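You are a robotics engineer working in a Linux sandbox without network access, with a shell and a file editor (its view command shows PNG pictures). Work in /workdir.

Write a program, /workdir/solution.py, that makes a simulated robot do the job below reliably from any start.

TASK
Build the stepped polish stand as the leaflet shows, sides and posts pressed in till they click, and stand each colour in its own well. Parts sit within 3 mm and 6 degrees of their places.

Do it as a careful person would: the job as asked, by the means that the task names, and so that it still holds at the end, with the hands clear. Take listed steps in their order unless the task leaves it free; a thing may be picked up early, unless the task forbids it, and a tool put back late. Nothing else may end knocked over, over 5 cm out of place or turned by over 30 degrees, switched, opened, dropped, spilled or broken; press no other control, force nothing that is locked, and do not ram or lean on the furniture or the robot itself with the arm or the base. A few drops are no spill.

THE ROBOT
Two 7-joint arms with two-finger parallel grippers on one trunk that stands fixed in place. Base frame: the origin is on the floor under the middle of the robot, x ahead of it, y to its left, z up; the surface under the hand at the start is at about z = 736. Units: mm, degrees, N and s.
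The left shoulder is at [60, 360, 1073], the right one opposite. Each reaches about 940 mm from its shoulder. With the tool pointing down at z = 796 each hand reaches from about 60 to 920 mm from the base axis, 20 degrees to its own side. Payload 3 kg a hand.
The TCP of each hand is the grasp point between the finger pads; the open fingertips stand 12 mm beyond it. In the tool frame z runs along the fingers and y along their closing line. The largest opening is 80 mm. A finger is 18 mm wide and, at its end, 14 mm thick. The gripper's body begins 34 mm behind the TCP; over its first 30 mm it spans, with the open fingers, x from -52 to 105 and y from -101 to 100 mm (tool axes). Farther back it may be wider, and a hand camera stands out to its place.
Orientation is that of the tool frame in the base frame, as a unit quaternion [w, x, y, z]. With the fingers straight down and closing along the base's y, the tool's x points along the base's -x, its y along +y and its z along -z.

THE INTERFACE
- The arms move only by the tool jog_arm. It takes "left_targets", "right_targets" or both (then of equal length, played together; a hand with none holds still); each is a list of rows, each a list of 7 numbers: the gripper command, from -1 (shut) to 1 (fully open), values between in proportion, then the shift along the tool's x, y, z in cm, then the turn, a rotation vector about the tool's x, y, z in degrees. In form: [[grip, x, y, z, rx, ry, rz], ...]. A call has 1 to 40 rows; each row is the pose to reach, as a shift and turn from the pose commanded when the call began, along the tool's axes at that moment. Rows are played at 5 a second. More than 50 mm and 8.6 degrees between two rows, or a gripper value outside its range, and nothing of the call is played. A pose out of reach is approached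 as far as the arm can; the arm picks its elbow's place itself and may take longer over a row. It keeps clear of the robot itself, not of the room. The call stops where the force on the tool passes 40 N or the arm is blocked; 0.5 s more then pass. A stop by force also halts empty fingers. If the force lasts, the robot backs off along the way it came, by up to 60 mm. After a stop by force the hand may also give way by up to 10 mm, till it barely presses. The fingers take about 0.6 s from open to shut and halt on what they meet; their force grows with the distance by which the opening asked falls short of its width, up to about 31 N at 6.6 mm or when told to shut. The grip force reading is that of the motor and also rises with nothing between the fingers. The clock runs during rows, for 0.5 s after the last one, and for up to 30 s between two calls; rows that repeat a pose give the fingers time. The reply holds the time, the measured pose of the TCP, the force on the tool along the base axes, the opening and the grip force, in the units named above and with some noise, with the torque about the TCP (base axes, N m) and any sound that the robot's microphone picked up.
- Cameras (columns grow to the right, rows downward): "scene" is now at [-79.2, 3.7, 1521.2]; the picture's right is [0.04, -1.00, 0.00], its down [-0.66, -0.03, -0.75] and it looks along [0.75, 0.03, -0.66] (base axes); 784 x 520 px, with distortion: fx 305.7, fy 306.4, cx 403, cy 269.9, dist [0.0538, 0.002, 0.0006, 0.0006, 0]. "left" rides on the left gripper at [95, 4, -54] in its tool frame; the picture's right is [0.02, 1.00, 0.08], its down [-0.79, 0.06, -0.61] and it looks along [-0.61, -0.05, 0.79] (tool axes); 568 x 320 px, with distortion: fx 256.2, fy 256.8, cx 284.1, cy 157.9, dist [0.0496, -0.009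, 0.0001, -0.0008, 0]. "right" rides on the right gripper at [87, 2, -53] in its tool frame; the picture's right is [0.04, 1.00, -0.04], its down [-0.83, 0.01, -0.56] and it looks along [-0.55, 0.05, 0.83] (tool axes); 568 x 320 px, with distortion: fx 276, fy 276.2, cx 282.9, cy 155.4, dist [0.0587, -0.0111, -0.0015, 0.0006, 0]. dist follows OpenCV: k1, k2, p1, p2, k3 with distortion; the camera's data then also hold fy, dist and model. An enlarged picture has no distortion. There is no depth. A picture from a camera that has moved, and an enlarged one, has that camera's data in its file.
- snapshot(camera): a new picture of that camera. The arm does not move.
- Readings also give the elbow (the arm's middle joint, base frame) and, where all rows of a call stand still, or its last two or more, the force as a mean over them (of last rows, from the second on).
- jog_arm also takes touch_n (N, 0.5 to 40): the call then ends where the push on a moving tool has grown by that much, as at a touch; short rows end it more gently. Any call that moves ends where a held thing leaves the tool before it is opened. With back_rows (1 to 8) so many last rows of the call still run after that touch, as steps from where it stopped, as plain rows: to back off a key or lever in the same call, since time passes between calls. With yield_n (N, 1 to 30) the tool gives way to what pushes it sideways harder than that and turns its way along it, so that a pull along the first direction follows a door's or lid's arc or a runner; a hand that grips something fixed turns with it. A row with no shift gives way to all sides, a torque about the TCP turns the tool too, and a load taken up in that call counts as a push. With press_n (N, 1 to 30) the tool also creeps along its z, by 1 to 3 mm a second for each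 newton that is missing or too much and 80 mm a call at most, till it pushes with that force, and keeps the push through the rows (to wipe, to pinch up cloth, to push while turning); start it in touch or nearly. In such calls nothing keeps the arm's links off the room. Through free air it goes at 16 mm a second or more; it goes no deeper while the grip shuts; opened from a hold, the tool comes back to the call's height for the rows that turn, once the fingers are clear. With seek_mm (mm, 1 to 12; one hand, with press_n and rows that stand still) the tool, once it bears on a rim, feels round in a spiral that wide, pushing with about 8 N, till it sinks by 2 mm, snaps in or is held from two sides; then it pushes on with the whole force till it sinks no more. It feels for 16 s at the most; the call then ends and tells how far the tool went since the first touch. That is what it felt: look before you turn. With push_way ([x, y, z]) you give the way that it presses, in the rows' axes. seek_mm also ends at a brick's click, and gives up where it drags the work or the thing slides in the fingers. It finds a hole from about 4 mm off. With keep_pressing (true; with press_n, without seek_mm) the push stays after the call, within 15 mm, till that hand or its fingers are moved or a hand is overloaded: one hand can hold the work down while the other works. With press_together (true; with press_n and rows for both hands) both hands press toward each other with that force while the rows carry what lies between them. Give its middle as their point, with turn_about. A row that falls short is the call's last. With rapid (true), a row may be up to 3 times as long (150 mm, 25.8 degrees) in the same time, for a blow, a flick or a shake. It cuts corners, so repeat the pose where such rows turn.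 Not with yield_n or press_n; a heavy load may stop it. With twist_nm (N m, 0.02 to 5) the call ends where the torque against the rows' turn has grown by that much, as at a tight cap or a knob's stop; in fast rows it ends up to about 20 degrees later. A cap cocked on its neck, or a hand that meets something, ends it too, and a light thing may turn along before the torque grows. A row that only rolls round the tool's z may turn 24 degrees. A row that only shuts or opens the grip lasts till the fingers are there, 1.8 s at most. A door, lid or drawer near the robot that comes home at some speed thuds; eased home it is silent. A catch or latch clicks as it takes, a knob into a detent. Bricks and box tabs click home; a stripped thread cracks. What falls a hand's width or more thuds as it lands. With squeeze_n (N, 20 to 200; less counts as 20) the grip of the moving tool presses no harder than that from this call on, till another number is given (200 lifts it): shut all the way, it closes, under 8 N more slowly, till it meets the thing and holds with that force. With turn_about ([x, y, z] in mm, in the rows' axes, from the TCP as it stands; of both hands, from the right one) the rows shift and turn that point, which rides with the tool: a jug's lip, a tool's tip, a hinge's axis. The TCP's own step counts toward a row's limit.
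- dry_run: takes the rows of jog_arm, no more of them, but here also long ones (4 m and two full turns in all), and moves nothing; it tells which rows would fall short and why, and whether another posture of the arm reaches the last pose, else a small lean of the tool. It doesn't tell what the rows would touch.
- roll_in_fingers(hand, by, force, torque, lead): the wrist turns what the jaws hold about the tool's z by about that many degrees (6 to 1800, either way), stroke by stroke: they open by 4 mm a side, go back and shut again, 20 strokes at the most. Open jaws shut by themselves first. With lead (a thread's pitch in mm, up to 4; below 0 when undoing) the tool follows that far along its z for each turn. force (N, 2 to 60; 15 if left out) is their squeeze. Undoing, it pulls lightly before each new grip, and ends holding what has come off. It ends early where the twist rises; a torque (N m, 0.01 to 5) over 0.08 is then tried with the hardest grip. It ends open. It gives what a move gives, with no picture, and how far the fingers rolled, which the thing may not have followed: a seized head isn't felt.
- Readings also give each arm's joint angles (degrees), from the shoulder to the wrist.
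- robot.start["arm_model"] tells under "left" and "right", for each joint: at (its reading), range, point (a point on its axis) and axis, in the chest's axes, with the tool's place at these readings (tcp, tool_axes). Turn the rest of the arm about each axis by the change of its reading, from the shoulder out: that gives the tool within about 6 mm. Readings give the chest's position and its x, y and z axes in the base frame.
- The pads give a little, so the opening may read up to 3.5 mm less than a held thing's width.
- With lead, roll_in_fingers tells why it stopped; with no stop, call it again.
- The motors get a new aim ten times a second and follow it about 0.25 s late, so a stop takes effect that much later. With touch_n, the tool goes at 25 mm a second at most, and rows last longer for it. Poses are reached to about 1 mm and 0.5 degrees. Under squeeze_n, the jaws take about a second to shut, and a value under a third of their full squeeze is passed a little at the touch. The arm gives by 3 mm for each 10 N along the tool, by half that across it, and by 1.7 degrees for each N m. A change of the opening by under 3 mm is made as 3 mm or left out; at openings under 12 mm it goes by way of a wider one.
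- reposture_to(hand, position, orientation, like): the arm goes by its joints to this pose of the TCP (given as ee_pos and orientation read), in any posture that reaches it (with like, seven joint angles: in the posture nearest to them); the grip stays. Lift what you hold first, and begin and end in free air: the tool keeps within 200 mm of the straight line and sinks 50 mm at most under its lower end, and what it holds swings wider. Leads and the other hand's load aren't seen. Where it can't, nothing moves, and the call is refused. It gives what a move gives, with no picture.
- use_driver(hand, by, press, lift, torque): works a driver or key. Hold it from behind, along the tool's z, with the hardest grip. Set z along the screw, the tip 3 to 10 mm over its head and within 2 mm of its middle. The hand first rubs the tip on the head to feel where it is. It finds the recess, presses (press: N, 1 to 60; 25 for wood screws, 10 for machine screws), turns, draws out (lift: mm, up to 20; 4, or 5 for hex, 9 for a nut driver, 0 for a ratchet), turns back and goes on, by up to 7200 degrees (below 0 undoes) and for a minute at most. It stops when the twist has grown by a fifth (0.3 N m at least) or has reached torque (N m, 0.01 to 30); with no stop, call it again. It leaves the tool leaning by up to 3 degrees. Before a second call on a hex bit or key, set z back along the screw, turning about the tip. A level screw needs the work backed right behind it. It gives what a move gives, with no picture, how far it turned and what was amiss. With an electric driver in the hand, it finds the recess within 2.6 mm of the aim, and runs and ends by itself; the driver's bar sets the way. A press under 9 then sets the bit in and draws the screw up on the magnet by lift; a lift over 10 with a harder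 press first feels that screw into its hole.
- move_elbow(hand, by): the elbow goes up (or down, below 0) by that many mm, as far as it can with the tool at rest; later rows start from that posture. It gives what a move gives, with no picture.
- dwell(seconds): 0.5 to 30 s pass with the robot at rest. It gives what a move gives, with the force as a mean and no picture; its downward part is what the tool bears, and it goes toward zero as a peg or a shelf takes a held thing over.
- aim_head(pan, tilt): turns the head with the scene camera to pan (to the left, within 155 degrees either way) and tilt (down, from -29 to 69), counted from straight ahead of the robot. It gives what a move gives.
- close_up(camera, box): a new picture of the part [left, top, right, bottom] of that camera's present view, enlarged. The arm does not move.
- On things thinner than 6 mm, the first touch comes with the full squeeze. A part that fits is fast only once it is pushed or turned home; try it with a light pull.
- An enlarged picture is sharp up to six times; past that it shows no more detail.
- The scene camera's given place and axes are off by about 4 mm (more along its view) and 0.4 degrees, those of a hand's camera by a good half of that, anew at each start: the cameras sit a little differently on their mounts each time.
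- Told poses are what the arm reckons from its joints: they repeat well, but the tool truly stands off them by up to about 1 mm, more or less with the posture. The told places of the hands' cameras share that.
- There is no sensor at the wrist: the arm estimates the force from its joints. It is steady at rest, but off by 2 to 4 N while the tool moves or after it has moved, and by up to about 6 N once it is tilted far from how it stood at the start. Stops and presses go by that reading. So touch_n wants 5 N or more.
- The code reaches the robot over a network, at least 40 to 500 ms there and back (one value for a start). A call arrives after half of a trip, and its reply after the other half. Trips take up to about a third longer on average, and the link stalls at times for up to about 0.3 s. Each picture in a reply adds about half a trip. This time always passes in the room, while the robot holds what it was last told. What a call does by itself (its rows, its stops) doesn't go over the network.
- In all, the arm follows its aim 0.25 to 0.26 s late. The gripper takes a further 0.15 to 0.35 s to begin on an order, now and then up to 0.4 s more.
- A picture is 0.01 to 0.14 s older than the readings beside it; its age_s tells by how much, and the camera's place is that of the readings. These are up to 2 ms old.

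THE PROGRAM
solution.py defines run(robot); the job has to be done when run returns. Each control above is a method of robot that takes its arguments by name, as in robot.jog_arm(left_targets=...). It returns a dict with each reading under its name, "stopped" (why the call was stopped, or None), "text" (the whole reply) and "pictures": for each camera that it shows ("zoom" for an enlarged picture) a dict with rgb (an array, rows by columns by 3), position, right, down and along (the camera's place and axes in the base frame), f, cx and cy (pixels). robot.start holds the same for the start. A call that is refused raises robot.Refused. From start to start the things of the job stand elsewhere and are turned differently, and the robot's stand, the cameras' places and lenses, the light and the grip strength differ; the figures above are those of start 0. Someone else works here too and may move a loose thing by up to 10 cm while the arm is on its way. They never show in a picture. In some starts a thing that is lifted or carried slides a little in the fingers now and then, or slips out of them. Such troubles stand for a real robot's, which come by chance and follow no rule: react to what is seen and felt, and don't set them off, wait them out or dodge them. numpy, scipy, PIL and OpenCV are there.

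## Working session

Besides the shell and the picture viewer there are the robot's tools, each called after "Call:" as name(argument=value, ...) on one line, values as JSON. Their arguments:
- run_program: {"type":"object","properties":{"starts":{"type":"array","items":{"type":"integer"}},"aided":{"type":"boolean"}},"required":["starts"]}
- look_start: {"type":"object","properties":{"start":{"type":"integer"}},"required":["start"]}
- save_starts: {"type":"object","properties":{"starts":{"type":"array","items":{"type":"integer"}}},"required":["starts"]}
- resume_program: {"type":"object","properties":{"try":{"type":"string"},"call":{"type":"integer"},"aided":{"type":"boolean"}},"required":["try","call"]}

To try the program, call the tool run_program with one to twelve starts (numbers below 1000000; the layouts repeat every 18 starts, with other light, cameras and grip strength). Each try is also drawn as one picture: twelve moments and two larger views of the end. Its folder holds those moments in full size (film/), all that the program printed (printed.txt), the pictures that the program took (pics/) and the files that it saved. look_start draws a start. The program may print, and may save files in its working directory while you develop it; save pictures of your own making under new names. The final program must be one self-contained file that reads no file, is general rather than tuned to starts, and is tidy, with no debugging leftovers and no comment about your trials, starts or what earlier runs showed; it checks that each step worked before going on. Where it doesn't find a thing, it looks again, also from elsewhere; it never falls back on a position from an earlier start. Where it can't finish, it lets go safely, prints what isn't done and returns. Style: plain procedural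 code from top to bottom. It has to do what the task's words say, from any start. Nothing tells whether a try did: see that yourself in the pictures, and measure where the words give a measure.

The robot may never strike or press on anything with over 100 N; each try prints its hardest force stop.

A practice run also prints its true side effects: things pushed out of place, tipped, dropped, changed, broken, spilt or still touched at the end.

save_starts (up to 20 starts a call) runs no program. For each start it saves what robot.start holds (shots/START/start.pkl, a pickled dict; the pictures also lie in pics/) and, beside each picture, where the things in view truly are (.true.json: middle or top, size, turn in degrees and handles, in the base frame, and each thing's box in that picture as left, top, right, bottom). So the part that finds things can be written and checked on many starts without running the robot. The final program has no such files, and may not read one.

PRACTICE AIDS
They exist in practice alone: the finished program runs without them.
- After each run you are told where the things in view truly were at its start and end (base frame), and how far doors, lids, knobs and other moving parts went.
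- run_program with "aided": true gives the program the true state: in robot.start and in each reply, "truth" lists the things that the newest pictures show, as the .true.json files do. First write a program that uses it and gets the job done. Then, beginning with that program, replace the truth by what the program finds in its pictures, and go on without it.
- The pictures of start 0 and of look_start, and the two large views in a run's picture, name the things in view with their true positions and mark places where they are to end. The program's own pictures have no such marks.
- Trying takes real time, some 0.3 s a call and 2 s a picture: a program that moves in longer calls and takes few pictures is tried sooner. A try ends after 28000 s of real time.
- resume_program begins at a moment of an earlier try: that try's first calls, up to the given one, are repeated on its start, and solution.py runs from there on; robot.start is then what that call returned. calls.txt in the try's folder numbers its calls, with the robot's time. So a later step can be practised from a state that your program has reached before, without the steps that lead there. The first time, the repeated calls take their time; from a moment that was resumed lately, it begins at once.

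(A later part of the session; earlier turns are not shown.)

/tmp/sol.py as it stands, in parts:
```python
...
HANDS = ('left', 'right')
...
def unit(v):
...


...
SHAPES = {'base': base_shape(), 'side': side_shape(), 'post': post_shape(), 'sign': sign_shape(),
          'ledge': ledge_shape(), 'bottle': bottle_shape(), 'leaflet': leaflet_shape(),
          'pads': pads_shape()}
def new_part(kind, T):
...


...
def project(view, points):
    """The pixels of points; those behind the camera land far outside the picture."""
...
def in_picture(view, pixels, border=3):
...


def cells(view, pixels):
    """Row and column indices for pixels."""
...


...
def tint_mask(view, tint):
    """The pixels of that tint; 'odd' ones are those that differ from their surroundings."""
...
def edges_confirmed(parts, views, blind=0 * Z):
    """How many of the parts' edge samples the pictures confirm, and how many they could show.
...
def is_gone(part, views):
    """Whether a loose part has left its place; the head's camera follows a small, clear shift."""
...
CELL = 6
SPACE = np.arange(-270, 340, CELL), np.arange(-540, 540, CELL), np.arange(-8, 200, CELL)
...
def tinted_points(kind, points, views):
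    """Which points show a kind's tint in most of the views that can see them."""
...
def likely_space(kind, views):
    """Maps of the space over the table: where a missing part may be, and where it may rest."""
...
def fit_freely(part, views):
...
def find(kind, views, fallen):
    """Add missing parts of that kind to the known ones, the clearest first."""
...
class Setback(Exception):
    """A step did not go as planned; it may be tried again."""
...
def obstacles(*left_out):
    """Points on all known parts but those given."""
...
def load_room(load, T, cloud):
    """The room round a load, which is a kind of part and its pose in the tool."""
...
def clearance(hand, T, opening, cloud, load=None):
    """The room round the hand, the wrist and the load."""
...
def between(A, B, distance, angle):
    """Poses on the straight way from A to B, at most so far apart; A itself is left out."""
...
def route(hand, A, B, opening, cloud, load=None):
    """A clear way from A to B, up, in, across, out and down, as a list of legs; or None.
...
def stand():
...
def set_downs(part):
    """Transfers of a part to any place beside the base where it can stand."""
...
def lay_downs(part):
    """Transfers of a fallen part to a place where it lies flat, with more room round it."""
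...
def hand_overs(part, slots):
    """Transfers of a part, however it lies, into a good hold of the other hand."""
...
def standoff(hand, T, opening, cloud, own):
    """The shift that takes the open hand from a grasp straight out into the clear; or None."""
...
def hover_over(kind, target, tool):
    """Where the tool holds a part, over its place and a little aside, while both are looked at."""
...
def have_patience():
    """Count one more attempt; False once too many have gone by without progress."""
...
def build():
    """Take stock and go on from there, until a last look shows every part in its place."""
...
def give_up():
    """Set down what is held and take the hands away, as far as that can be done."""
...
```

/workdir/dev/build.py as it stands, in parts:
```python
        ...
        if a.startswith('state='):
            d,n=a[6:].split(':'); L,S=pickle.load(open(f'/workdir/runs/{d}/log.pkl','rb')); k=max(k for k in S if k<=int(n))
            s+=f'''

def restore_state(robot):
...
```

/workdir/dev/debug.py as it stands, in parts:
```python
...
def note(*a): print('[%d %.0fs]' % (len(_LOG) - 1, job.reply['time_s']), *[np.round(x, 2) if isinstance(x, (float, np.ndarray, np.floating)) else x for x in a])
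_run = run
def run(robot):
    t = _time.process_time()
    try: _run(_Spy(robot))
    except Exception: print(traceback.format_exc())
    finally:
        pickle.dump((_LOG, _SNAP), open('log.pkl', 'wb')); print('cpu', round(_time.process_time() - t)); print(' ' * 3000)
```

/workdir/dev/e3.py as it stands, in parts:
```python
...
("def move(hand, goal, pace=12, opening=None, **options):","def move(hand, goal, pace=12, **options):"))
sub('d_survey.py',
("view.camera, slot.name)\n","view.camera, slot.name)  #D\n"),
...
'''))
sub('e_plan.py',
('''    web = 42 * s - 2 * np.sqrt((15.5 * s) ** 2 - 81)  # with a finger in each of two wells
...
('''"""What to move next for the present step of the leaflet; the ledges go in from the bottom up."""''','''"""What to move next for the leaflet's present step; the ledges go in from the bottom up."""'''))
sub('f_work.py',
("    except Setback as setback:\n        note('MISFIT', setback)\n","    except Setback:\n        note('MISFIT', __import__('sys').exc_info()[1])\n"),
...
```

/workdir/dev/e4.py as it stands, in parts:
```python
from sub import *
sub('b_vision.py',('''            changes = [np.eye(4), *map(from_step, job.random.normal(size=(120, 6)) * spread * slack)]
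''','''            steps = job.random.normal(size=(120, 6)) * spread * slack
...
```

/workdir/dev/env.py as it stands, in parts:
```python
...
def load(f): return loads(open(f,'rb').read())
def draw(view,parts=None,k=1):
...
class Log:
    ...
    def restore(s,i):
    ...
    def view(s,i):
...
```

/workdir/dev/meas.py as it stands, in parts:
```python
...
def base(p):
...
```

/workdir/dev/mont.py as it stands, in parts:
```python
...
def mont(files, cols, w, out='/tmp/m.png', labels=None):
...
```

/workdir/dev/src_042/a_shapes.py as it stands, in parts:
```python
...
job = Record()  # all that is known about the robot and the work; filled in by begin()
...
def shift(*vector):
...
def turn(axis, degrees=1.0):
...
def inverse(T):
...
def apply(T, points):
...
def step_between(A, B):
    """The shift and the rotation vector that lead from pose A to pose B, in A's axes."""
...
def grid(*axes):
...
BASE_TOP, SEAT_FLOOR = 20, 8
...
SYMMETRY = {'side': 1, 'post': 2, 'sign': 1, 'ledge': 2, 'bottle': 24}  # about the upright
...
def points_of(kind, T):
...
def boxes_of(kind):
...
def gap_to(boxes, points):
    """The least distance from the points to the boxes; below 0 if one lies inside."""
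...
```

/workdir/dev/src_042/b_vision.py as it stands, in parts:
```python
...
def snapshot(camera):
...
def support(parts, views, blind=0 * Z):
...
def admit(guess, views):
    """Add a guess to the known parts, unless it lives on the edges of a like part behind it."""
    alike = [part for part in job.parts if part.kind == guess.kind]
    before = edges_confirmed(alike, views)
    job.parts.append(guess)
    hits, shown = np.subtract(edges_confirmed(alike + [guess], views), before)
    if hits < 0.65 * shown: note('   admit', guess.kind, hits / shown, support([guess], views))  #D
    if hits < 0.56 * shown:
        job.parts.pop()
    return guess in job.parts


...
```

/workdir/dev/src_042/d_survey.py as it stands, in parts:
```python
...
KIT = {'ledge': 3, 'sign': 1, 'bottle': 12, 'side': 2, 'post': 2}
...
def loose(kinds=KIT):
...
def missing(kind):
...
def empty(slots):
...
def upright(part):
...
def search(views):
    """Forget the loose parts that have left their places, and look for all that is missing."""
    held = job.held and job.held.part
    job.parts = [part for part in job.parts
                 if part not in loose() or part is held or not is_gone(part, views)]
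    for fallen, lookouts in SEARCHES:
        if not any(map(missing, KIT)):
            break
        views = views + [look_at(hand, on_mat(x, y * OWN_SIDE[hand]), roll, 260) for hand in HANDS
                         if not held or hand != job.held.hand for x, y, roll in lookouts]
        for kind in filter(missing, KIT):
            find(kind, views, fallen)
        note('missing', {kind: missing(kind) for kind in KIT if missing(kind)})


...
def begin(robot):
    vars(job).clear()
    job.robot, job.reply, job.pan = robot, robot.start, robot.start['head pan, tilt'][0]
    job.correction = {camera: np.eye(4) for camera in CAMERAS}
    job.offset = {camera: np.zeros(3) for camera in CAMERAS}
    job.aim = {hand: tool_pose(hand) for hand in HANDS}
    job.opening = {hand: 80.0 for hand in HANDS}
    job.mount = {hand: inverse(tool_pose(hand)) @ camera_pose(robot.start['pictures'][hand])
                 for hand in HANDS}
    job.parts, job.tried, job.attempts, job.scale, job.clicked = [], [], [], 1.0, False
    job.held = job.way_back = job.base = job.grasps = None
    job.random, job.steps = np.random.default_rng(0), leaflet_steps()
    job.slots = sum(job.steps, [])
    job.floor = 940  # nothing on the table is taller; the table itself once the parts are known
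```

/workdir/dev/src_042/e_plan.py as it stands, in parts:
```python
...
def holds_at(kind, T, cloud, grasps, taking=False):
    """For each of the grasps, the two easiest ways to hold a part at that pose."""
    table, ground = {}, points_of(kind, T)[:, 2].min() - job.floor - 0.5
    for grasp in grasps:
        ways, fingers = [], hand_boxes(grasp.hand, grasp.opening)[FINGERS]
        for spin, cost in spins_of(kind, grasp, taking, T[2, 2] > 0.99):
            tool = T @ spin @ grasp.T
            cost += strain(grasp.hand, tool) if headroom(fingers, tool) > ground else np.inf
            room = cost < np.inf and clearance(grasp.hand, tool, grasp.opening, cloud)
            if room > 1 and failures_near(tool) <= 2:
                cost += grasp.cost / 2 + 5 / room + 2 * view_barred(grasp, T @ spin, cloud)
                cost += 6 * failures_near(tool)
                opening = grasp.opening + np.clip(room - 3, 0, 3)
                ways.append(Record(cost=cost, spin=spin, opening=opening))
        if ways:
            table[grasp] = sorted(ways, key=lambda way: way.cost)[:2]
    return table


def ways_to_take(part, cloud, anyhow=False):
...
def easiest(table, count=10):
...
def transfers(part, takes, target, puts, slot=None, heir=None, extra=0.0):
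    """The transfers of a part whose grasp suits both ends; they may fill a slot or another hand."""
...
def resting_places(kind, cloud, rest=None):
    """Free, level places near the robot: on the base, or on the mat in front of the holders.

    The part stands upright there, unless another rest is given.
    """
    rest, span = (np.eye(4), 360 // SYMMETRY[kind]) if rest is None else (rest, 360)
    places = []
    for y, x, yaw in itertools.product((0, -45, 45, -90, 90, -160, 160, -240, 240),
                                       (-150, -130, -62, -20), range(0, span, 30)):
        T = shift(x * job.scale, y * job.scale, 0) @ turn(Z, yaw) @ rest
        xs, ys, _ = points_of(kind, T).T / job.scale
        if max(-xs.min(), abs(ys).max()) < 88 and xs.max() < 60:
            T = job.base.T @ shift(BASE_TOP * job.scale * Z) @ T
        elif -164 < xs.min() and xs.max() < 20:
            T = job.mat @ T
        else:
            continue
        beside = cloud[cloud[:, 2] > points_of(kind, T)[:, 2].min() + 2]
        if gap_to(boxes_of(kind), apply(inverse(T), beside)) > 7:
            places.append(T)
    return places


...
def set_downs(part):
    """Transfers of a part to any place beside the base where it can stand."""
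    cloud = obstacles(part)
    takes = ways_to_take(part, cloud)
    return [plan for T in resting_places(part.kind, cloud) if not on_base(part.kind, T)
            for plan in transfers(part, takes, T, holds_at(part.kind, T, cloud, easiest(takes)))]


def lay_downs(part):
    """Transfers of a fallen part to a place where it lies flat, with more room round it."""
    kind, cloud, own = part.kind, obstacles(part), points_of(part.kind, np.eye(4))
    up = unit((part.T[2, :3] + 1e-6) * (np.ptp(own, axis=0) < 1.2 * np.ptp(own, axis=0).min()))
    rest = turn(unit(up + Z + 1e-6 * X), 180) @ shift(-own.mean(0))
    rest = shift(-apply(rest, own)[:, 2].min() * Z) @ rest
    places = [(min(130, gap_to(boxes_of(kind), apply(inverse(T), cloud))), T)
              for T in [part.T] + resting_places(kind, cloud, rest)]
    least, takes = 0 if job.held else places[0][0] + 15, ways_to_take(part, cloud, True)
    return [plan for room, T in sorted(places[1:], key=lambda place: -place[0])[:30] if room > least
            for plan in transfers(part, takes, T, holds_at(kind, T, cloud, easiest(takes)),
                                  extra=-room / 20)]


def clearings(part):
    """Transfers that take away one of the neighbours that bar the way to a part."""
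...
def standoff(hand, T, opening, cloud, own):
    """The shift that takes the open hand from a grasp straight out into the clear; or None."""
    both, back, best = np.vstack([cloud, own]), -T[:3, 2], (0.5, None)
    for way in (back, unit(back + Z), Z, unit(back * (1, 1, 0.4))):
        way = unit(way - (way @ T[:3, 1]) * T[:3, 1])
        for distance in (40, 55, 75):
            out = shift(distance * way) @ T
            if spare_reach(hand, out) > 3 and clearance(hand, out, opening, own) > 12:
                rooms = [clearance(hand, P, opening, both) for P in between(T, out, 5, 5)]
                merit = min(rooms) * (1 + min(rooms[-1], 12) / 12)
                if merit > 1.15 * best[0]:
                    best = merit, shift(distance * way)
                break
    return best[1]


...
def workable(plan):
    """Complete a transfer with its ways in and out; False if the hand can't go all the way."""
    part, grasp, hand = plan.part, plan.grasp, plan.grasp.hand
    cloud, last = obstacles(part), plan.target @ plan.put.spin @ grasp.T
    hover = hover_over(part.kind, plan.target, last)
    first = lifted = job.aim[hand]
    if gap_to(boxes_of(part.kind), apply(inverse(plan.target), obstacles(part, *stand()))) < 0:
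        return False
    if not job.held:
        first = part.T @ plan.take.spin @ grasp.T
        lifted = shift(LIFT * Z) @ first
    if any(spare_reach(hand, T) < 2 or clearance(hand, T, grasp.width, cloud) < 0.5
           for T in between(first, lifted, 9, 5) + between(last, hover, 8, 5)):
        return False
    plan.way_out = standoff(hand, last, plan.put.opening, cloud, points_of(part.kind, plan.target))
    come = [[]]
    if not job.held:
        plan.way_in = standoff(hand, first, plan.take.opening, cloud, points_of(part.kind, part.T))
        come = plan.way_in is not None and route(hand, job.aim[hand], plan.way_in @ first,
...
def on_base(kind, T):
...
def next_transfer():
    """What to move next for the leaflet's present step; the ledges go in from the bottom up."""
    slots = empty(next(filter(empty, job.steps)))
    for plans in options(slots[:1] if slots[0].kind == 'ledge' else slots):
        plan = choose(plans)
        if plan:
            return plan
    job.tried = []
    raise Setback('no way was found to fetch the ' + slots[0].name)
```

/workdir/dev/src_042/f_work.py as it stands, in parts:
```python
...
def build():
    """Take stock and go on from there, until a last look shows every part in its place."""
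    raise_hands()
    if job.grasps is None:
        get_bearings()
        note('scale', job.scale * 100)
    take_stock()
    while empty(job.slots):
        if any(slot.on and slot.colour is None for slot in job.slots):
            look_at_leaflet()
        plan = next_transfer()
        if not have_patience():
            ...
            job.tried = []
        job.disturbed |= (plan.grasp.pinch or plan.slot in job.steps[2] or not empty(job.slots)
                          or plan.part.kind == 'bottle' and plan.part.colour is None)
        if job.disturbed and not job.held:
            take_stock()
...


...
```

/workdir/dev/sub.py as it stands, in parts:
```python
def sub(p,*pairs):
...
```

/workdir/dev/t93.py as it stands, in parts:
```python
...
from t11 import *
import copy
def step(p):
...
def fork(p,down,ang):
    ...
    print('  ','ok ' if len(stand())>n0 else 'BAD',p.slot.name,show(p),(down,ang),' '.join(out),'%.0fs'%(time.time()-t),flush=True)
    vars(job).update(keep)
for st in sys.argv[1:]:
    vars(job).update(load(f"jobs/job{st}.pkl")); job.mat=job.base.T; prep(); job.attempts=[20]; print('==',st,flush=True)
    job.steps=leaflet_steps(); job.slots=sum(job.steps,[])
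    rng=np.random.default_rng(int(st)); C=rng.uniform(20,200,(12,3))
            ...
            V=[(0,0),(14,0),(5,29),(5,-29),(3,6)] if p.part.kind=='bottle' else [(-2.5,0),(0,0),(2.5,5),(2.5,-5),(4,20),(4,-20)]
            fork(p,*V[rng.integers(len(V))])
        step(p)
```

```bash
cd /workdir/dev; cat > /tmp/e.py <<'E'
from sub import *
sub('e_plan.py',
('''    The part stands upright there, unless another rest is given.
    """
    rest, span = (np.eye(4), 360 // SYMMETRY[kind]) if rest is None else (rest, 360)
    places = []
    for y, x, yaw in itertools.product((0, -45, 45, -90, 90, -160, 160, -240, 240),
                                       (-150, -130, -62, -20), range(0, span, 30)):
        T = shift(x * job.scale, y * job.scale, 0) @ turn(Z, yaw) @ rest
        xs, ys, _ = points_of(kind, T).T / job.scale
        if max(-xs.min(), abs(ys).max()) < 88 and xs.max() < 60:
            T = job.base.T @ shift(BASE_TOP * job.scale * Z) @ T
        elif -164 < xs.min() and xs.max() < 20:
            T = job.mat @ T
        else:
            continue
        beside = cloud[cloud[:, 2] > points_of(kind, T)[:, 2].min() + 2]
        if gap_to(boxes_of(kind), apply(inverse(T), beside)) > 7:
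            places.append(T)
    return places
''','''    The part stands upright there, unless another rest is given. For one that is in the hand
    already, places off the usual grid are tried as well.
    """
    rest, span = (np.eye(4), 360 // SYMMETRY[kind]) if rest is None else (rest, 360)
    usual = grid((0, -45, 45, -90, 90, -160, 160, -240, 240), (-150, -130, -62, -20),
                 range(0, span, 30))
    further = job.random.uniform((-300, -160, 0), (300, 40, span), (1500 * bool(job.held), 3))
    further[::2, 2] -= further[::2, 2] % 90
    places = []
    for k, (y, x, yaw) in enumerate(np.vstack([usual, further])):
        T = shift(x * job.scale, y * job.scale, 0) @ turn(Z, yaw) @ rest
        xs, ys, _ = points_of(kind, T).T / job.scale
        holders = 62 if ys.min() > 0 else 20  # where they begin, on the left and on the right
        if max(-xs.min(), abs(ys).max()) < 88 and xs.max() < 60:
            T = job.base.T @ shift(BASE_TOP * job.scale * Z) @ T
        elif -164 < xs.min() and xs.max() < holders and abs(ys).max() < 392:
            T = job.mat @ T
        else:
            continue
        beside = cloud[cloud[:, 2] > points_of(kind, T)[:, 2].min() + 2]
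        if gap_to(boxes_of(kind), apply(inverse(T), beside)) > 7:
            places.append(T)
        if k >= len(usual) and len(places) >= 2000 / (10 + SYMMETRY[kind]):
            break
    return places
'''),
('''    """Transfers of a part to any place beside the base where it can stand."""
    cloud = obstacles(part)
    takes = ways_to_take(part, cloud)
    return [plan for T in resting_places(part.kind, cloud) if not on_base(part.kind, T)
            for plan in transfers(part, takes, T, holds_at(part.kind, T, cloud, easiest(takes)))]
''','''    """Transfers of a part to a place beside the base where it can stand, best far from the edge."""
    cloud = obstacles(part)
    takes = ways_to_take(part, cloud)
    return [plan for T in resting_places(part.kind, cloud) if not on_base(part.kind, T)
            for plan in transfers(part, takes, T, holds_at(part.kind, T, cloud, easiest(takes)),
                                  extra=(step_between(job.mat, T)[0] / 120) ** 4)]
'''),
('''    table, ground = {}, points_of(kind, T)[:, 2].min() - job.floor - 0.5
''','''    fall = 3.5 if job.held else 0.5  # how far the fingers may reach below the part
    table, ground = {}, points_of(kind, T)[:, 2].min() - job.floor - fall
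'''))
E
python3 - < /tmp/e.py; grep -n "SYMMETRY =" src/*.py; sed -n '/^def grid/,/^$/p' src/a_shapes.py
export OMP_NUM_THREADS=1; (timeout 560 python3 t93.py 6 8 9 > /tmp/h0.txt 2>&1 &); timeout 560 python3 t93.py 1 3 5 7 > /tmp/h1.txt 2>&1; cat /tmp/h0.txt /tmp/h1.txt | cut -c1-170
```

```text
src/a_shapes.py:99:SYMMETRY = {'side': 1, 'post': 2, 'sign': 1, 'ledge': 2, 'bottle': 24}  # about the upright
def grid(*axes):
    return np.stack(np.meshgrid(*axes, indexing='ij'), -1).reshape(-1, len(axes)).astype(float)

== 6
   ok  left side side:r3.3/w9 (4, 20) side>:r1.4/w9 side:r0.7/w9 5s
   BAD right side side:r1.2/w9 (4, 20) fail(held) fail(held) fail(held) 27s
   ok  left post post:r0.8/w15 (4, 20) post>:r1.1/w15 post:r0.8/w15 4s
   ok  right post post:r0.5/w15 (4, -20) post>:r0.7/w15 post:r0.5/w15 4s
   ok  sign sign:r2.1/w5 (0, 0) sign>:r2.3/w5 sign:r0.8/w5 7s
   ok  bottom ledge ledg:l2.1/w42 (-2.5, 0) ledg>:l1.8/w42 ledg:r0.8/w42 3s
   BAD middle ledge ledg:l3.9/w17 (4, 20) fail(held) fail(held) fail(held) 7s
   ok  top ledge ledg:r5.6/w17 (0, 0) ledg>:r7.3/w17 ledg:r5.6/w17 2s
   ok  bottle 1 of the top ledge bott:l4.3d (5, -29) bott>:l1.7d bott:r1.2d 11s
   ok  bottle 3 of the bottom ledge bott:r2.3d (5, -29) bott>:r2.3d bott:r2.0d 13s
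== 8
   ok  left side side:l3.4/w8 (4, 20) side>:l1.6/w8 side:l0.9/w8 4s
   ok  right side side:l2.5/w8 (2.5, 5) side>:l1.9/w8 side:l1.2/w8 4s
   ok  left post post:l1.1/w15 (4, -20) post>:l0.8/w15 post:l0.4/w15 4s
   ok  right post post:l2.9/w15 (4, -20) post>:l0.8/w15 post:l0.4/w15 3s
   ok  sign sign:l0.5/w5 (-2.5, 0) sign>:l0.6/w5 sign:l0.4/w5 4s
   ok  bottom ledge ledg:l0.9/w41 (-2.5, 0) ledg>:l1.7/w41 ledg:l0.9/w41 3s
   ok  middle ledge ledg:l1.6/w17 (2.5, 5) ledg>:l2.5/w17 ledg:l1.6/w17 2s
   ok  top ledge ledg:l5.0/w41 (2.5, 5) ledg>:l7.1/w41 ledg:l5.0/w41 3s
   ok  bottle 1 of the top ledge bott:l6.1s (5, 29) bott>:l5.8s bott:l4.1d 13s
   ok  bottle 1 of the middle ledge bott:l1.3d (0, 0) bott>:l1.3d bott:l1.1d 17s
== 9
   ok  left side side:r2.7/w9 (2.5, -5) side>:r1.5/w9 side:r0.7/w9 4s
   ok  right side side:r2.9/w9 (4, 20) side>:r2.3/w9 side:r1.6/w9 4s
   ok  left post post:r1.0/w15 (2.5, -5) post>:r1.2/w15 post:r0.9/w15 12s
   ok  right post post:r0.6/w15 (-2.5, 0) post>:r0.8/w15 post:r0.5/w15 4s
   ok  sign sign:r1.5/w5 (-2.5, 0) sign>:r1.7/w5 sign:r1.4/w5 5s
   ok  bottom ledge ledg:l1.0/w42 (4, -20) ledg>:l2.9/w42 ledg:l1.0/w42 4s
   ok  middle ledge ledg:l2.6/w17 (4, 20) ledg>:l3.9/w17 ledg:r1.7/w17 3s
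   ok  top ledge ledg:l5.8/w42 (4, 20) ledg>:l7.6/w42 ledg:l5.4/w42 3s
   ok  bottle 1 of the top ledge bott:r1.8d (3, 6) bott>:r1.8d bott:l1.2d 12s
   ok  bottle 2 of the middle ledge bott:r2.2d (14, 0) bott>:r2.3s bott:l2.0d 15s
== 1
   ok  left side side:r2.3/w9 (2.5, -5) side>:r1.4/w9 side:r0.6/w9 4s
   ok  right side side:r3.0/w9 (4, 20) side>:r2.0/w9 side:r1.3/w9 5s
   ok  left post post:r0.7/w15 (0, 0) post>:r1.0/w15 post:r0.7/w15 4s
   ok  right post post:r0.5/w15 (2.5, 5) post>:r0.7/w15 post:r0.5/w15 4s
   ok  sign sign:r2.1/w5 (4, -20) sign>:r8.8/w5 sign:r0.8/w5 6s
   ok  bottom ledge ledg:l1.4/w43 (2.5, -5) ledg>:l1.3/w43 ledg:r0.9/w43 4s
   ok  middle ledge ledg:l3.1/w17 (2.5, -5) ledg>:l3.0/w17 ledg:r1.7/w17 3s
   ok  top ledge ledg:l6.9/w17 (4, 20) ledg=>:l6.2/w17[w43s] ledg:r4.1/w43 3s
   ok  bottle 1 of the top ledge bott:r4.2d (5, 29) bott>:r-4.6d bott:r1.8d 6s
   ok  bottle 2 of the middle ledge bott:r2.0d (3, 6) bott>:r2.2d bott:l2.0d 15s
== 3
   ok  left side side:l0.6/w9 (0, 0) side>:l0.9/w9 side:l0.6/w9 5s
   ok  right side side:r1.7/w9 (4, -20) side>:r2.2/w9 side:r1.7/w9 4s
   ok  left post post:r4.2/w16 (2.5, 5) post>:r1.1/w16 post:l0.6/w16 3s
   ok  right post post:r1.1/w16 (-2.5, 0) post>:r1.2/w16 post:r0.9/w16 3s
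   ok  sign sign:l2.6/w5 (2.5, -5) sign>:l3.3/w5 sign:l2.4/w5 11s
   ok  bottom ledge ledg:l0.8/w44 (4, -20) ledg>:l1.3/w44 ledg:l0.8/w44 3s
   ok  middle ledge ledg:l1.7/w17 (2.5, -5) ledg>:l2.5/w17 ledg:l1.7/w17 2s
   ok  top ledge ledg:l4.6/w17 (2.5, 5) ledg>:l6.4/w17 ledg:l4.2/w17 2s
   ok  bottle 1 of the top ledge bott:l3.5d (3, 6) bott>:l1.6d bott:l1.2d 11s
   ok  bottle 4 of the middle ledge bott:r1.2d (5, 29) bott>:r2.4d bott:r1.2d 13s
== 5
   ok  left side side:r4.9/w9 (4, 20) side>:r1.4/w9 side:l0.7/w9 6s
   ok  right side side:r6.1/w9 (0, 0) side>:r2.1/w9 side:r1.3/w9 4s
   ok  left post post:r5.2/w16 (-2.5, 0) post>:r1.1/w16 post:l0.6/w16 3s
   ok  right post post:r1.1/w16 (0, 0) post>:r1.2/w16 post:r0.9/w16 3s
   ok  sign sign:l2.6/w5 (-2.5, 0) sign>:l3.2/w5 sign:l2.3/w5 4s
   ok  bottom ledge ledg:l0.8/w43 (4, 20) ledg>:l1.2/w43 ledg:l0.8/w43 5s
   ok  middle ledge ledg:l1.7/w17 (2.5, -5) ledg>:l2.5/w17 ledg:l1.7/w17 3s
   ok  top ledge ledg:l5.0/w43 (2.5, -5) ledg>:l7.1/w43 ledg:l5.0/w43 3s
   ok  bottle 1 of the top ledge bott:l4.0d (14, 0) bott>:l1.7s bott:l1.2d 11s
   ok  bottle 2 of the bottom ledge bott:r2.0d (5, 29) bott>:r3.5d bott:r1.9d 12s
== 7
   ok  right side side:r5.1/w9 (4, -20) side>:r1.6/w9 side:l0.8/w9 6s
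   BAD left side side:l0.8/w9 (4, 20) fail(held) fail(held) fail(held) 23s
   ok  right post post:r4.1/w15 (2.5, -5) post>:r0.8/w15 post:l0.4/w15 3s
   ok  left post post:l0.4/w15 (-2.5, 0) post>:l0.6/w15 post:l0.4/w15 4s
   BAD sign sign:l0.5/w5 (4, 20) fail(held) fail(held) fail(held) 19s
   ok  bottom ledge ledg:l0.8/w42 (2.5, 5) ledg>:l1.3/w42 ledg:l0.8/w42 4s
   ok  middle ledge ledg:l1.6/w17 (-2.5, 0) ledg>:l2.6/w17 ledg:l1.6/w17 2s
   ok  top ledge ledg:l5.0/w42 (0, 0) ledg>:l7.1/w42 ledg:l5.0/w42 3s
   ok  bottle 1 of the top ledge bott:l5.4d (5, 29) bott>:l2.3d bott:l1.6d 12s
   ok  bottle 4 of the bottom ledge bott:r1.2d (5, -29) bott>:r1.5d bott:r1.2d 10s
```

```bash
cd /workdir/dev; python3 - <<'E'
s=open('t93.py').read()
s=s.replace("    vars(job).update(keep)\n","""    if len(stand())==n0 and job.held:
        h=job.held; part=h.part; cl=obstacles(part); R=resting_places(part.kind,cl)
        print('      tilt',np.round(np.degrees(np.arcsin(h.T[2,0]))),'T',h.T[:3,3],'places',len(R),'off base',sum(not on_base(part.kind,T) for T in R),'holds',sum(bool(holds_at(part.kind,T,cl,[h])) for T in R),'set',len(set_downs(part)),'over',len(hand_overs(part,[q.slot])),'lay',len(lay_downs(part)))
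    vars(job).update(keep)
""")
s=s.replace("            fork(p,*V[rng.integers(len(V))])","""            v=V[(rng.integers(len(V))+int(os.environ.get('K',0)))%len(V)]
            if not only or n in only: fork(p,*v)
            if only and n>=max(only): break""").replace("for st in sys.argv[1:]:\n","for st in sys.argv[1:]:\n    st,*only=st.split(':'); only=list(map(int,only))\n").replace("import copy","import copy,os")
open('t93.py','w').write(s)
E
export OMP_NUM_THREADS=1; (timeout 560 python3 t93.py 6:2:7 > /tmp/h0.txt 2>&1 &); timeout 560 python3 t93.py 7:2:5 > /tmp/h1.txt 2>&1; sleep 8; cat /tmp/h0.txt /tmp/h1.txt | cut -c1-170
```

```text
== 6
   BAD right side side:r1.2/w9 (4, 20) fail(held) fail(held) fail(held) 29s
      tilt -10.0 T [ 1.37  0.   49.15] places 98 off base 49 holds 39 set 14 over 0 lay 0
   BAD middle ledge ledg:l3.9/w17 (4, 20) fail(held) fail(held) fail(held) 7s
      tilt -40.0 T [-4.1  -0.   22.68] places 43 off base 43 holds 0 set 0 over 0 lay 0
== 7
   BAD left side side:l0.8/w9 (4, 20) fail(held) fail(held) fail(held) 27s
      tilt -5.0 T [ 1.37  0.   43.12] places 111 off base 53 holds 60 set 21 over 0 lay 0
   BAD sign sign:l0.5/w5 (4, 20) fail(held) fail(held) fail(held) 20s
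      tilt -25.0 T [ 0.    1.37 38.32] places 50 off base 44 holds 19 set 17 over 0 lay 0
```

```bash
cd /workdir/dev; python3 - <<'E'
s=open('t93.py').read()
s=s.replace("    vars(job).update(keep)\n","""        for pl in sorted(set_downs(part),key=lambda p:p.cost)[:4]:
            last=pl.target@pl.put.spin@h.T; hov=hover_over(part.kind,pl.target,last)
            print('       ',step_between(job.mat,pl.target)[[0,1,5]],'clear',[round(clearance(h.hand,T,h.width,cl)) for T in between(last,hov,8,5)],'load',round(load_room((part.kind,inverse(h.T)),hov,cl)),'out',standoff(h.hand,last,pl.put.opening,cl,points_of(part.kind,pl.target)) is not None,'route',bool(route(h.hand,job.aim[h.hand],hov,h.width,cl,(part.kind,inverse(h.T)))),job.aim[h.hand][:3,3])
    vars(job).update(keep)
""")
open('t93.py','w').write(s)
E
export OMP_NUM_THREADS=1; (timeout 560 python3 t93.py 6:2 > /tmp/h0.txt 2>&1 &); timeout 560 python3 t93.py 7:2:5 > /tmp/h1.txt 2>&1; sleep 8; cat /tmp/h0.txt /tmp/h1.txt | cut -c1-170
```

```text
== 6
   BAD right side side:r1.2/w9 (4, 20) fail(held) fail(held) fail(held) 29s
      tilt -10.0 T [ 1.37  0.   49.15] places 98 off base 49 holds 39 set 14 over 0 lay 0
        [-87.16 191.28 -82.26] clear [15, 16, 20, 25, 25, 25] load 24 out False route True [ 514.32 -543.56 1063.  ]
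        [-88.13 213.24 -90.  ] clear [22, 25, 25, 25, 25, 25] load 24 out False route True [ 514.32 -543.56 1063.  ]
        [-99.34 206.32 -90.  ] clear [25, 25, 25, 25, 25, 25] load 25 out False route True [ 514.32 -543.56 1063.  ]
        [-101.54  194.19  -90.  ] clear [25, 25, 25, 25, 25, 25] load 24 out False route True [ 514.32 -543.56 1063.  ]
== 7
   BAD left side side:l0.8/w9 (4, 20) fail(held) fail(held) fail(held) 27s
      tilt -5.0 T [ 1.37  0.   43.12] places 111 off base 53 holds 60 set 21 over 0 lay 0
        [-69.4  125.26  -0.  ] clear [18, 24, 25, 25, 25, 25] load 19 out False route True [ 524.41  516.29 1063.  ]
        [-92.6  247.58  95.41] clear [23, 25, 25, 25, 25, 25] load 25 out False route True [ 524.41  516.29 1063.  ]
        [-99.74  49.61  90.  ] clear [18, 24, 25, 25, 25, 25] load 19 out False route True [ 524.41  516.29 1063.  ]
        [-102.09  -14.71   90.  ] clear [18, 24, 25, 25, 25, 25] load 11 out False route True [ 524.41  516.29 1063.  ]
   BAD sign sign:l0.5/w5 (4, 20) fail(held) fail(held) fail(held) 20s
      tilt -25.0 T [ 0.    1.37 38.32] places 50 off base 44 holds 19 set 17 over 0 lay 0
        [-19.2  230.39  -0.  ] clear [12, 19, 25, 25, 25, 25] load 25 out False route True [ 524.41  516.29 1063.  ]
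        [-124.79  -43.2    -0.  ] clear [19, 24, 25, 25, 25, 25] load 10 out False route True [ 524.41  516.29 1063.  ]
        [-124.79    0.     -0.  ] clear [20, 25, 25, 25, 25, 25] load 25 out False route True [ 524.41  516.29 1063.  ]
        [-117.21  -69.42   -0.  ] clear [12, 18, 25, 25, 25, 25] load 4 out False route True [ 524.41  516.29 1063.  ]
```

```bash
cd /workdir/dev; cat > /tmp/e.py <<'E'
from sub import *
sub('e_plan.py',
('''    both, back, best = np.vstack([cloud, own]), -T[:3, 2], (0.5, None)
''','''    back, best = -T[:3, 2], (0.5, None)
    overlap = max(0, 2 - clearance(hand, T, opening, own)) if job.held else 0  # if it has turned
'''),
('''                rooms = [clearance(hand, P, opening, both) for P in between(T, out, 5, 5)]
''','''                rooms = [min(clearance(hand, P, opening, own) + overlap,
                             clearance(hand, P, opening, cloud)) for P in between(T, out, 5, 5)]
'''),
('''def lay_downs(part):
    """Transfers of a fallen part to a place where it lies flat, with more room round it."""
    kind, cloud, own = part.kind, obstacles(part), points_of(part.kind, np.eye(4))
    up = unit((part.T[2, :3] + 1e-6) * (np.ptp(own, axis=0) < 1.2 * np.ptp(own, axis=0).min()))
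''','''def lay_downs(part, flat=True):
    """Transfers of a part to a roomier place, to lie flat there or as an upright hand holds it."""
    kind, cloud, own = part.kind, obstacles(part), points_of(part.kind, np.eye(4))
    thin = np.ptp(own, axis=0) < 1.2 * np.ptp(own, axis=0).min()
    up = unit((part.T[2, :3] + 1e-6) * thin) if flat else -job.held.T[:3, 2]
'''),
('''    if not job.held:
        yield clearings(part)
''','''    yield lay_downs(part, flat=False) if job.held else clearings(part)
'''),
('''    job.tried = []
    raise Setback('no way was found''','''    job.tried = []
    job.doubted = [part for part in loose([slots[0].kind]) if part.colour is None]
    raise Setback('no way was found'''))
sub('d_survey.py',
('''    """Forget the loose parts that have left their places, and look for all that is missing."""
    held = job.held and job.held.part
    job.parts = [part for part in job.parts
                 if part not in loose() or part is held or not is_gone(part, views)]
''','''    """Forget the loose parts that have left their places, and look for all that is missing.

    Parts to which no way was found may have been seen wrongly; they get all the looks anew.
    """
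    held = job.held and job.held.part
    doubted, job.doubted = [] if held else job.doubted, []
    job.parts = [part for part in job.parts if part not in loose() or part is held
                 or not (part in doubted or is_gone(part, views))]
'''),
('''        for kind in filter(missing, KIT):
            find(kind, views, fallen)
''','''        for kind in filter(missing, KIT) if fallen or not doubted else ():
            find(kind, views, fallen)
'''),
('''    job.parts, job.tried, job.attempts, job.scale, job.clicked = [], [], [], 1.0, False
''','''    job.parts, job.doubted, job.tried, job.attempts = [], [], [], []
    job.scale, job.clicked = 1.0, False
'''))
sub('f_work.py',
('''        job.disturbed |= (plan.grasp.pinch or plan.slot in job.steps[2] or not empty(job.slots)
                          or plan.part.kind == 'bottle' and plan.part.colour is None)
''','''        job.disturbed |= (plan.grasp.pinch or not upright(plan.part) or plan.slot in job.steps[2]
                          or plan.part.kind == 'bottle' and plan.part.colour is None
                          or not empty(job.slots))
'''))
E
python3 - < /tmp/e.py; cat t83.py; cat t84.py
export OMP_NUM_THREADS=1; (for k in 0 2 4; do K=$k python3 t93.py $(seq 0 17); done > /tmp/h0.txt 2>&1 &); (for k in 1 3 5; do K=$k python3 t93.py $(seq 0 17); done > /tmp/h1.txt 2>&1 &) ; sleep 1
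```

```text
from env import *
import env
def note(*a):
    if 'admit' in a[0]: print(*[np.round(x,2) if isinstance(x,(float,np.floating)) else x for x in a])
env.note=note
for d in sorted(glob.glob('/workdir/runs/033*')+glob.glob('/workdir/runs/028*')+glob.glob('/workdir/runs/039*')):
    if d.endswith('118'): continue
    G=Log(d.split('/')[-1]); G.restore(14); views=[G.view(i) for i in range(7,14)]
    old=loose(); job.parts=[p for p in job.parts if p not in old]
    for p in old: admit(p,views)
    print(d[-12:],{k:missing(k) for k in KIT if missing(k)})
from falls import *
import env
def note(*a):
    if 'admit' in a[0]: print(*[np.round(x,2) if isinstance(x,(float,np.floating)) else x for x in a])
env.note=note
for j,(run,n) in enumerate(fall_sets()):
    views,truth=load_set(run,n); k=len(job.parts); t=time.time()
    for p in job.parts: p.votes=np.zeros(4)
    for kind in filter(missing,KIT): find(kind,views,True)
    print(j,'%.0fs'%(time.time()-t),{k:missing(k) for k in KIT if missing(k)},' | '.join('%s %.2f %s'%(p.kind,support([p],views),np.round(apply(inverse(job.mat),points_of(p.kind,p.T).mean(0))).astype(int).tolist()) for p in job.parts[k:]),flush=True)
```

```bash
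cd /workdir/dev; cat > t94.py <<'E'
from env import *
import env
env.note=lambda *a:0
out={k:[] for k in KIT}
for d in sorted(glob.glob('/workdir/runs/033*')+glob.glob('/workdir/runs/028*')+glob.glob('/workdir/runs/039*')):
    if d.endswith('118'): continue
    G=Log(d.split('/')[-1]); G.restore(14); views=[G.view(i) for i in range(7,14)]
    for p in loose(): out[p.kind].append(edges_confirmed([p],views))
for k,v in out.items():
    v=np.array(v); print(k,'min shown',np.sort(v[:,1])[:5],'min margin',np.sort(v[:,0]-.5*v[:,1])[:5])
E
OMP_NUM_THREADS=1 timeout 550 python3 t94.py; cat falls.py | head -40; ls jobs | head -80
```

```text
ledge min shown [677.34 687.34 688.34 689.34 693.35] min margin [298.65 313.16 316.66 323.66 325.16]
sign min shown [503.25 549.27 567.28 575.29 611.31] min margin [114.56 138.07 145.57 153.58 161.08]
bottle min shown [141.07 142.07 148.07 150.07 158.08] min margin [33.52 35.02 35.52 43.02 43.02]
side min shown [659.33 662.33 692.35 705.35 713.36] min margin [228.11 232.62 233.12 239.62 242.12]
post min shown [363.18 380.19 400.2  414.21 428.21] min margin [77.04 79.54 80.54 84.04 91.55]
from env import *
import re
def fall_sets():
    out=[]
    for d in sorted(glob.glob('/workdir/runs/025*')):
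        for n in re.findall(r'\[(\d+) \d+s\] PHOTOS',open(d+'/printed.txt').read()): out.append((d.split('/')[-1],int(n)))
    return out+[('024_start21',146)]
def load_set(run,n):
    G=Log(run); k=max(i for i,p in enumerate(G.pics) if p<=n)
    G.restore(min(k+1,len(G.pics)-1)); idx=[k-2,k-1,k]
    for i in range(k+1,min(k+9,len(G.pics))):
        if G.L[G.pics[i]][1]['camera']=='scene': break
        idx.append(i)
    views=[G.view(i) for i in idx]; truth=[t for i in idx for t in G.L[G.pics[i]][2].get('truth',[])]
    return views,truth
def tile(ims,cols,f='/tmp/m.png'):
    h=max(i.shape[0] for i in ims); w=max(i.shape[1] for i in ims); R=-(-len(ims)//cols); M=np.zeros((R*h,cols*w,3),np.uint8)
    for j,im in enumerate(ims): M[j//cols*h:j//cols*h+im.shape[0],j%cols*w:j%cols*w+im.shape[1]]=im
    Image.fromarray(M).save(f)
if __name__=='__main__':
    ims=[]
    for j,(run,n) in enumerate(fall_sets()):
        views,truth=load_set(run,n); print(j,run,n,len(views),{t['name'] for t in truth if 'tester' not in t['name']})
        for v in (views[2],views[0],views[1]):
            im=cv2.resize(v.rgb.astype(np.uint8),(330,219),interpolation=cv2.INTER_AREA); cv2.putText(im,str(j),(4,16),0,.6,(255,255,0),2); ims.append(im)
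    tile(ims,6)
fall0.pkl
fall1.pkl
fall10.pkl
fall11.pkl
fall12.pkl
fall13.pkl
fall14.pkl
fall15.pkl
fall2.pkl
fall23_9999.pkl
fall27_99999.pkl
fall29_960.pkl
fall3.pkl
fall4.pkl
fall5.pkl
fall6.pkl
fall7.pkl
fall8.pkl
fall9.pkl
job0.pkl
job1.pkl
job10.pkl
job11.pkl
job12.pkl
job13.pkl
job14.pkl
job15.pkl
job16.pkl
job17.pkl
job2.pkl
job3.pkl
job4.pkl
job5.pkl
job6.pkl
job7.pkl
job8.pkl
job9.pkl
pairs027.pkl
posts.pkl
rp
slipres0.pkl
slipres1.pkl
```

```bash
cd /workdir/dev; cat > /tmp/e.py <<'E'
from sub import *
sub('b_vision.py',
('''    """Add a guess to the known parts, unless it lives on the edges of a like part behind it."""
''','''    """Add a guess to the known parts, if it shows enough edges that no like part accounts for."""
'''),
('''    if hits < 0.65 * shown: note('   admit', guess.kind, hits / shown, support([guess], views))  #D
    if hits < 0.56 * shown:
''','''    if hits < max(0.65 * shown, 90): note('   admit', guess.kind, hits, shown, support([guess], views))  #D
    if hits < max(0.56 * shown, 60):
'''))
s=open('build.py').read()
s=s.replace("""            d,n=a[6:].split(':'); L,S=pickle.load(open(f'/workdir/runs/{d}/log.pkl','rb')); k=max(k for k in S if k<=int(n))
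""","""            if a.endswith('.pkl'):
                J=pickle.load(open(a[6:],'rb'))[0]; k=0; S={0:pickle.dumps({x:v for x,v in J.items() if x not in ('grasps','wide')})}
            else: d,n=a[6:].split(':'); L,S=pickle.load(open(f'/workdir/runs/{d}/log.pkl','rb')); k=max(k for k in S if k<=int(n))
""")
open('build.py','w').write(s)
open('exp044.py','w').write('''def run(robot):
    restore_state(robot)
    job.wide = snapshot('scene'); job.attempts = []; job.way_back = job.held = None; job.tried = []; job.doubted = []
    job.opening = {h: 80.0 for h in HANDS}
    while have_patience():
        try:
            build()
            return
        except (Setback, robot.Refused) as setback:
            note('SETBACK', setback)
    give_up()
''')
E
python3 - < /tmp/e.py; python3 build.py state=jobs/rp/s631.pkl exp044 debug && python3 lint.py; cat debug.py | head -50
```

```text
2340 lines
unused set()
import pickle, time as _time, traceback
np.set_printoptions(precision=2, suppress=True, linewidth=200)
import types
Record.__reduce__ = lambda s: (types.SimpleNamespace, (), vars(s))
_LOG = []; _SNAP = {}
class _Spy:
    def __init__(s, robot): s._r = robot; s.start = robot.start; s.Refused = robot.Refused; s._keep('start', {}, robot.start)
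    def _keep(s, name, kw, r):
        r = dict(r); r['pictures'] = {c: {k: v for k, v in p.items() if k != 'rgb'} for c, p in r.get('pictures', {}).items()}
        _LOG.append((name, kw, r))
    def __getattr__(s, name):
        def call(**kw):
            if name in ('snapshot', 'close_up'): _snap()
            r = getattr(s._r, name)(**kw); s._keep(name, kw, r); return r
        return call
def _snap():
    _SNAP[len(_LOG)] = pickle.dumps({k: (Record(**dict(vars(v), rgb=None, image=None, edge_distance=None)) if k == 'wide' else v) for k, v in vars(job).items() if k not in ('robot', 'reply', 'grasps')})
def note(*a): print('[%d %.0fs]' % (len(_LOG) - 1, job.reply['time_s']), *[np.round(x, 2) if isinstance(x, (float, np.ndarray, np.floating)) else x for x in a])
_run = run
def run(robot):
    t = _time.process_time()
    try: _run(_Spy(robot))
    except Exception: print(traceback.format_exc())
    finally:
        pickle.dump((_LOG, _SNAP), open('log.pkl', 'wb')); print('cpu', round(_time.process_time() - t)); print(' ' * 3000)
```

Call:
resume_program(try="042_start631", call=855, aided=false)

```text
start 631: the program ran to its end; ended at 3829 s after 601 calls; force stops 0; side effects: none; picture: runs/045_start631/film.png
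truly, at the start (base frame, mm): header sign middle [869.0, 101.0, 779.0], turned 78.0 degrees; bottle ledge middle [652.0, 158.0, 760.0], turned 88.0 degrees; green tester bottle middle [625.0, -265.0, 790.0], turned -153.0 degrees; beige tester bottle middle [625.0, -418.0, 790.0], turned 72.0 degrees; pink tester bottle middle [643.0, -311.0, 790.0], turned -8.0 degrees; red tester bottle middle [614.0, -488.0, 790.0], turned 142.0 degrees; bottle ledge middle [722.0, 119.0, 760.0], turned 77.0 degrees; blue tester bottle middle [593.0, -387.0, 790.0], turned 17.0 degrees; teal tester bottle middle [537.0, -387.0, 790.0], turned -123.0 degrees; black tester bottle middle [550.0, -482.0, 790.0], turned -150.0 degrees; orange tester bottle middle [537.0, -347.0, 790.0], turned -27.0 degrees; bottle ledge middle [791.0, 123.0, 760.0], turned 73.0 degrees; purple tester bottle middle [633.0, -360.0, 790.0], turned 11.0 degrees; white tester bottle middle [596.0, -319.0, 790.0], turned -103.0 degrees; brown tester bottle middle [563.0, -257.0, 790.0], turned 176.0 degrees; yellow tester bottle middle [528.0, -443.0, 790.0], turned 26.0 degrees
truly, at the end (base frame, mm): header sign middle [792.0, -150.0, 949.0], turned 78.0 degrees; bottle ledge middle [664.0, -122.0, 793.0], turned 77.0 degrees; green tester bottle middle [677.0, -62.0, 827.0], turned 117.0 degrees; beige tester bottle middle [465.0, -326.0, 759.0], turned 87.0 degrees; pink tester bottle middle [660.0, -141.0, 827.0], turned -101.0 degrees; red tester bottle middle [651.0, -181.0, 827.0], turned 113.0 degrees; bottle ledge middle [708.0, -132.0, 822.0], turned 77.0 degrees; blue tester bottle middle [721.0, -73.0, 856.0], turned 94.0 degrees; teal tester bottle middle [712.0, -112.0, 856.0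], turned 166.0 degrees; black tester bottle middle [704.0, -152.0, 856.0], turned 165.0 degrees; orange tester bottle middle [695.0, -192.0, 856.0], turned -86.0 degrees; bottle ledge middle [753.0, -142.0, 851.0], turned 77.0 degrees; purple tester bottle middle [766.0, -83.0, 885.0], turned -163.0 degrees; white tester bottle middle [757.0, -122.0, 885.0], turned 121.0 degrees; brown tester bottle middle [748.0, -162.0, 885.0], turned -170.0 degrees; yellow tester bottle middle [739.0, -201.0, 885.0], turned -48.0 degrees
```

```bash
cd /workdir/dev; head -40 ../runs/045_start631/printed.txt | cut -c1-200; tail -4 ../runs/045_start631/printed.txt | cut -c1-100; cat /tmp/h0.txt /tmp/h1.txt | grep -c " ok "; grep -h -A1 "BAD" /tmp/h0.txt /tmp/h1.txt | cut -c1-170; grep -h "fail" /tmp/h0.txt /tmp/h1.txt | grep -v BAD; grep -h -B3 Error /tmp/h?.txt
```

```text
[5 1701s] stand from head 0.85 [-0.14  0.63 -0.    0.   -0.   -0.12]
[14 1726s]    best bottle 0.59
[14 1726s] missing {'bottle': 1}
[32 1779s]    cells 41073 poses 5698346
[32 1779s]    best bottle 0.47
[32 1779s] missing {'bottle': 1}
[32 1779s]    cells 41073 poses 5698348
[32 1779s]    best bottle 0.47
[32 1779s] missing {'bottle': 1}
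[32 1779s] SETBACK no way was found to fetch the bottle 2 of the bottom ledge
[34 1816s] REPOSTURE [-8.5, -9.4, -7.0, 130.5, -1.4, 58.7, 1.0]
[37 1816s] stand from head 0.85 [ 0.02  0.06  0.    0.   -0.   -0.01]
[46 1839s]    best bottle 0.54
[46 1839s] missing {'bottle': 1}
[64 1892s]    cells 40762 poses 5610671
[64 1892s]    best bottle 0.54
[64 1892s] missing {'bottle': 1}
[64 1892s]    cells 40762 poses 5638538
[64 1892s]    best bottle 0.54
[64 1892s] missing {'bottle': 1}
[64 1892s] SETBACK no way was found to fetch the bottle 2 of the bottom ledge
[68 1926s] stand from head 0.86 [ 0.   -0.02  0.    0.   -0.   -0.  ]
[77 1950s]    best bottle 0.56
[77 1950s] missing {'bottle': 1}
[95 2002s]    cells 40990 poses 5651962
[95 2002s]    best bottle 0.46
[95 2002s] missing {'bottle': 1}
[95 2002s]    cells 40990 poses 5646102
[95 2002s]    best bottle 0.46
[95 2002s] missing {'bottle': 1}
[95 2002s] SETBACK no way was found to fetch the bottle 2 of the bottom ledge
[99 2036s] stand from head 0.86 [-0.01  0.   -0.    0.   -0.   -0.  ]
[108 2060s]    best bottle 0.5
[108 2060s] missing {'bottle': 1}
[126 2113s]    cells 40914 poses 5657620
[126 2113s]    best bottle 0.48
[126 2113s] missing {'bottle': 1}
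[126 2113s]    cells 40914 poses 5619569
[126 2113s]    best bottle 0.48
[126 2113s] missing {'bottle': 1}
[599 3793s] SETBACK no way was found to fetch the bottle 2 of the bottom ledge
[601 3829s] REPOSTURE [-8.1, -9.4, -7.3, 130.6, -1.4, 58.6, 1.2]
cpu 2117
                                                                                                    
1079
   BAD bottle 4 of the middle ledge bott:r2.0d (5, 29) fail(held) fail(held) fail(held) 11s
      tilt -59.0 T [-2.42  0.   66.42] places 59 off base 59 holds 0 set 0 over 0 lay 0
```

```bash
cd /workdir/dev; cat > t95.py <<'E'
from env import *
G=Log('045_start631'); G.restore(16); views=[G.view(i) for i in range(1,16)]
best=[]
for yaw in range(160,200,5):
    T=shift(465,-326,759)@turn(Z,yaw)@turn(Y,90)@shift(0,0,-37)
    b=new_part('bottle',T); fit_freely(b,views); best.append((fit_freely(b,views),b))
s,b=max(best,key=lambda x:x[0]); print(s,apply(inverse(job.mat),b.T[:3,3]),b.T[:3,2],[np.round(edges_confirmed([b],[v])).astype(int).tolist() for v in views])
core=apply(b.T,SHAPES['bottle'].core*job.scale); print(SHAPES['bottle'].core.tolist())
for v in views:
    px=project(v,core); print(''.join(('#' if t else '.') if i else ' ' for t,i in zip(tint_mask(v,'odd')[cells(v,px)],in_picture(v,px))),v.camera)
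print(''.join('#' if t else '.' for t in tinted_points('bottle',core,views)))
space,low=likely_space('bottle',views); idx=np.rint((apply(inverse(job.mat),core)-[a[0] for a in SPACE])/CELL).astype(int); print(idx.tolist(),space[tuple(np.maximum(idx,0).T)])
mont([draw(v,[b],1) for v in views],4,380)
E
OMP_NUM_THREADS=1 python3 t95.py
```

```text
0.7504754250020305 [-172.57 -235.73    6.33] [-1.    0.04  0.02] [[8, 8], [25, 28], [0, 0], [45, 62], [40, 59], [51, 61], [32, 51], [0, 0], [18, 26], [28, 48], [0, 0], [0, 0], [46, 59], [47, 61], [57, 62]]
[[0.0, 0.0, 20.0], [0.0, 0.0, 44.0], [0.0, 0.0, 50.0], [0.0, 0.0, 56.0], [0.0, 0.0, 62.0], [0.0, 0.0, 68.0]]
       scene
#      scene
       scene
####.. left
##.### left
###### right
####.# right
###### left
       left
###..# left
       left
#....  right
###### right
###... right
###### right
####.#
[[13, 50, 2], [9, 49, 2], [8, 49, 3], [7, 49, 3], [6, 49, 3], [5, 49, 3]] [ True  True False False False  True]
```

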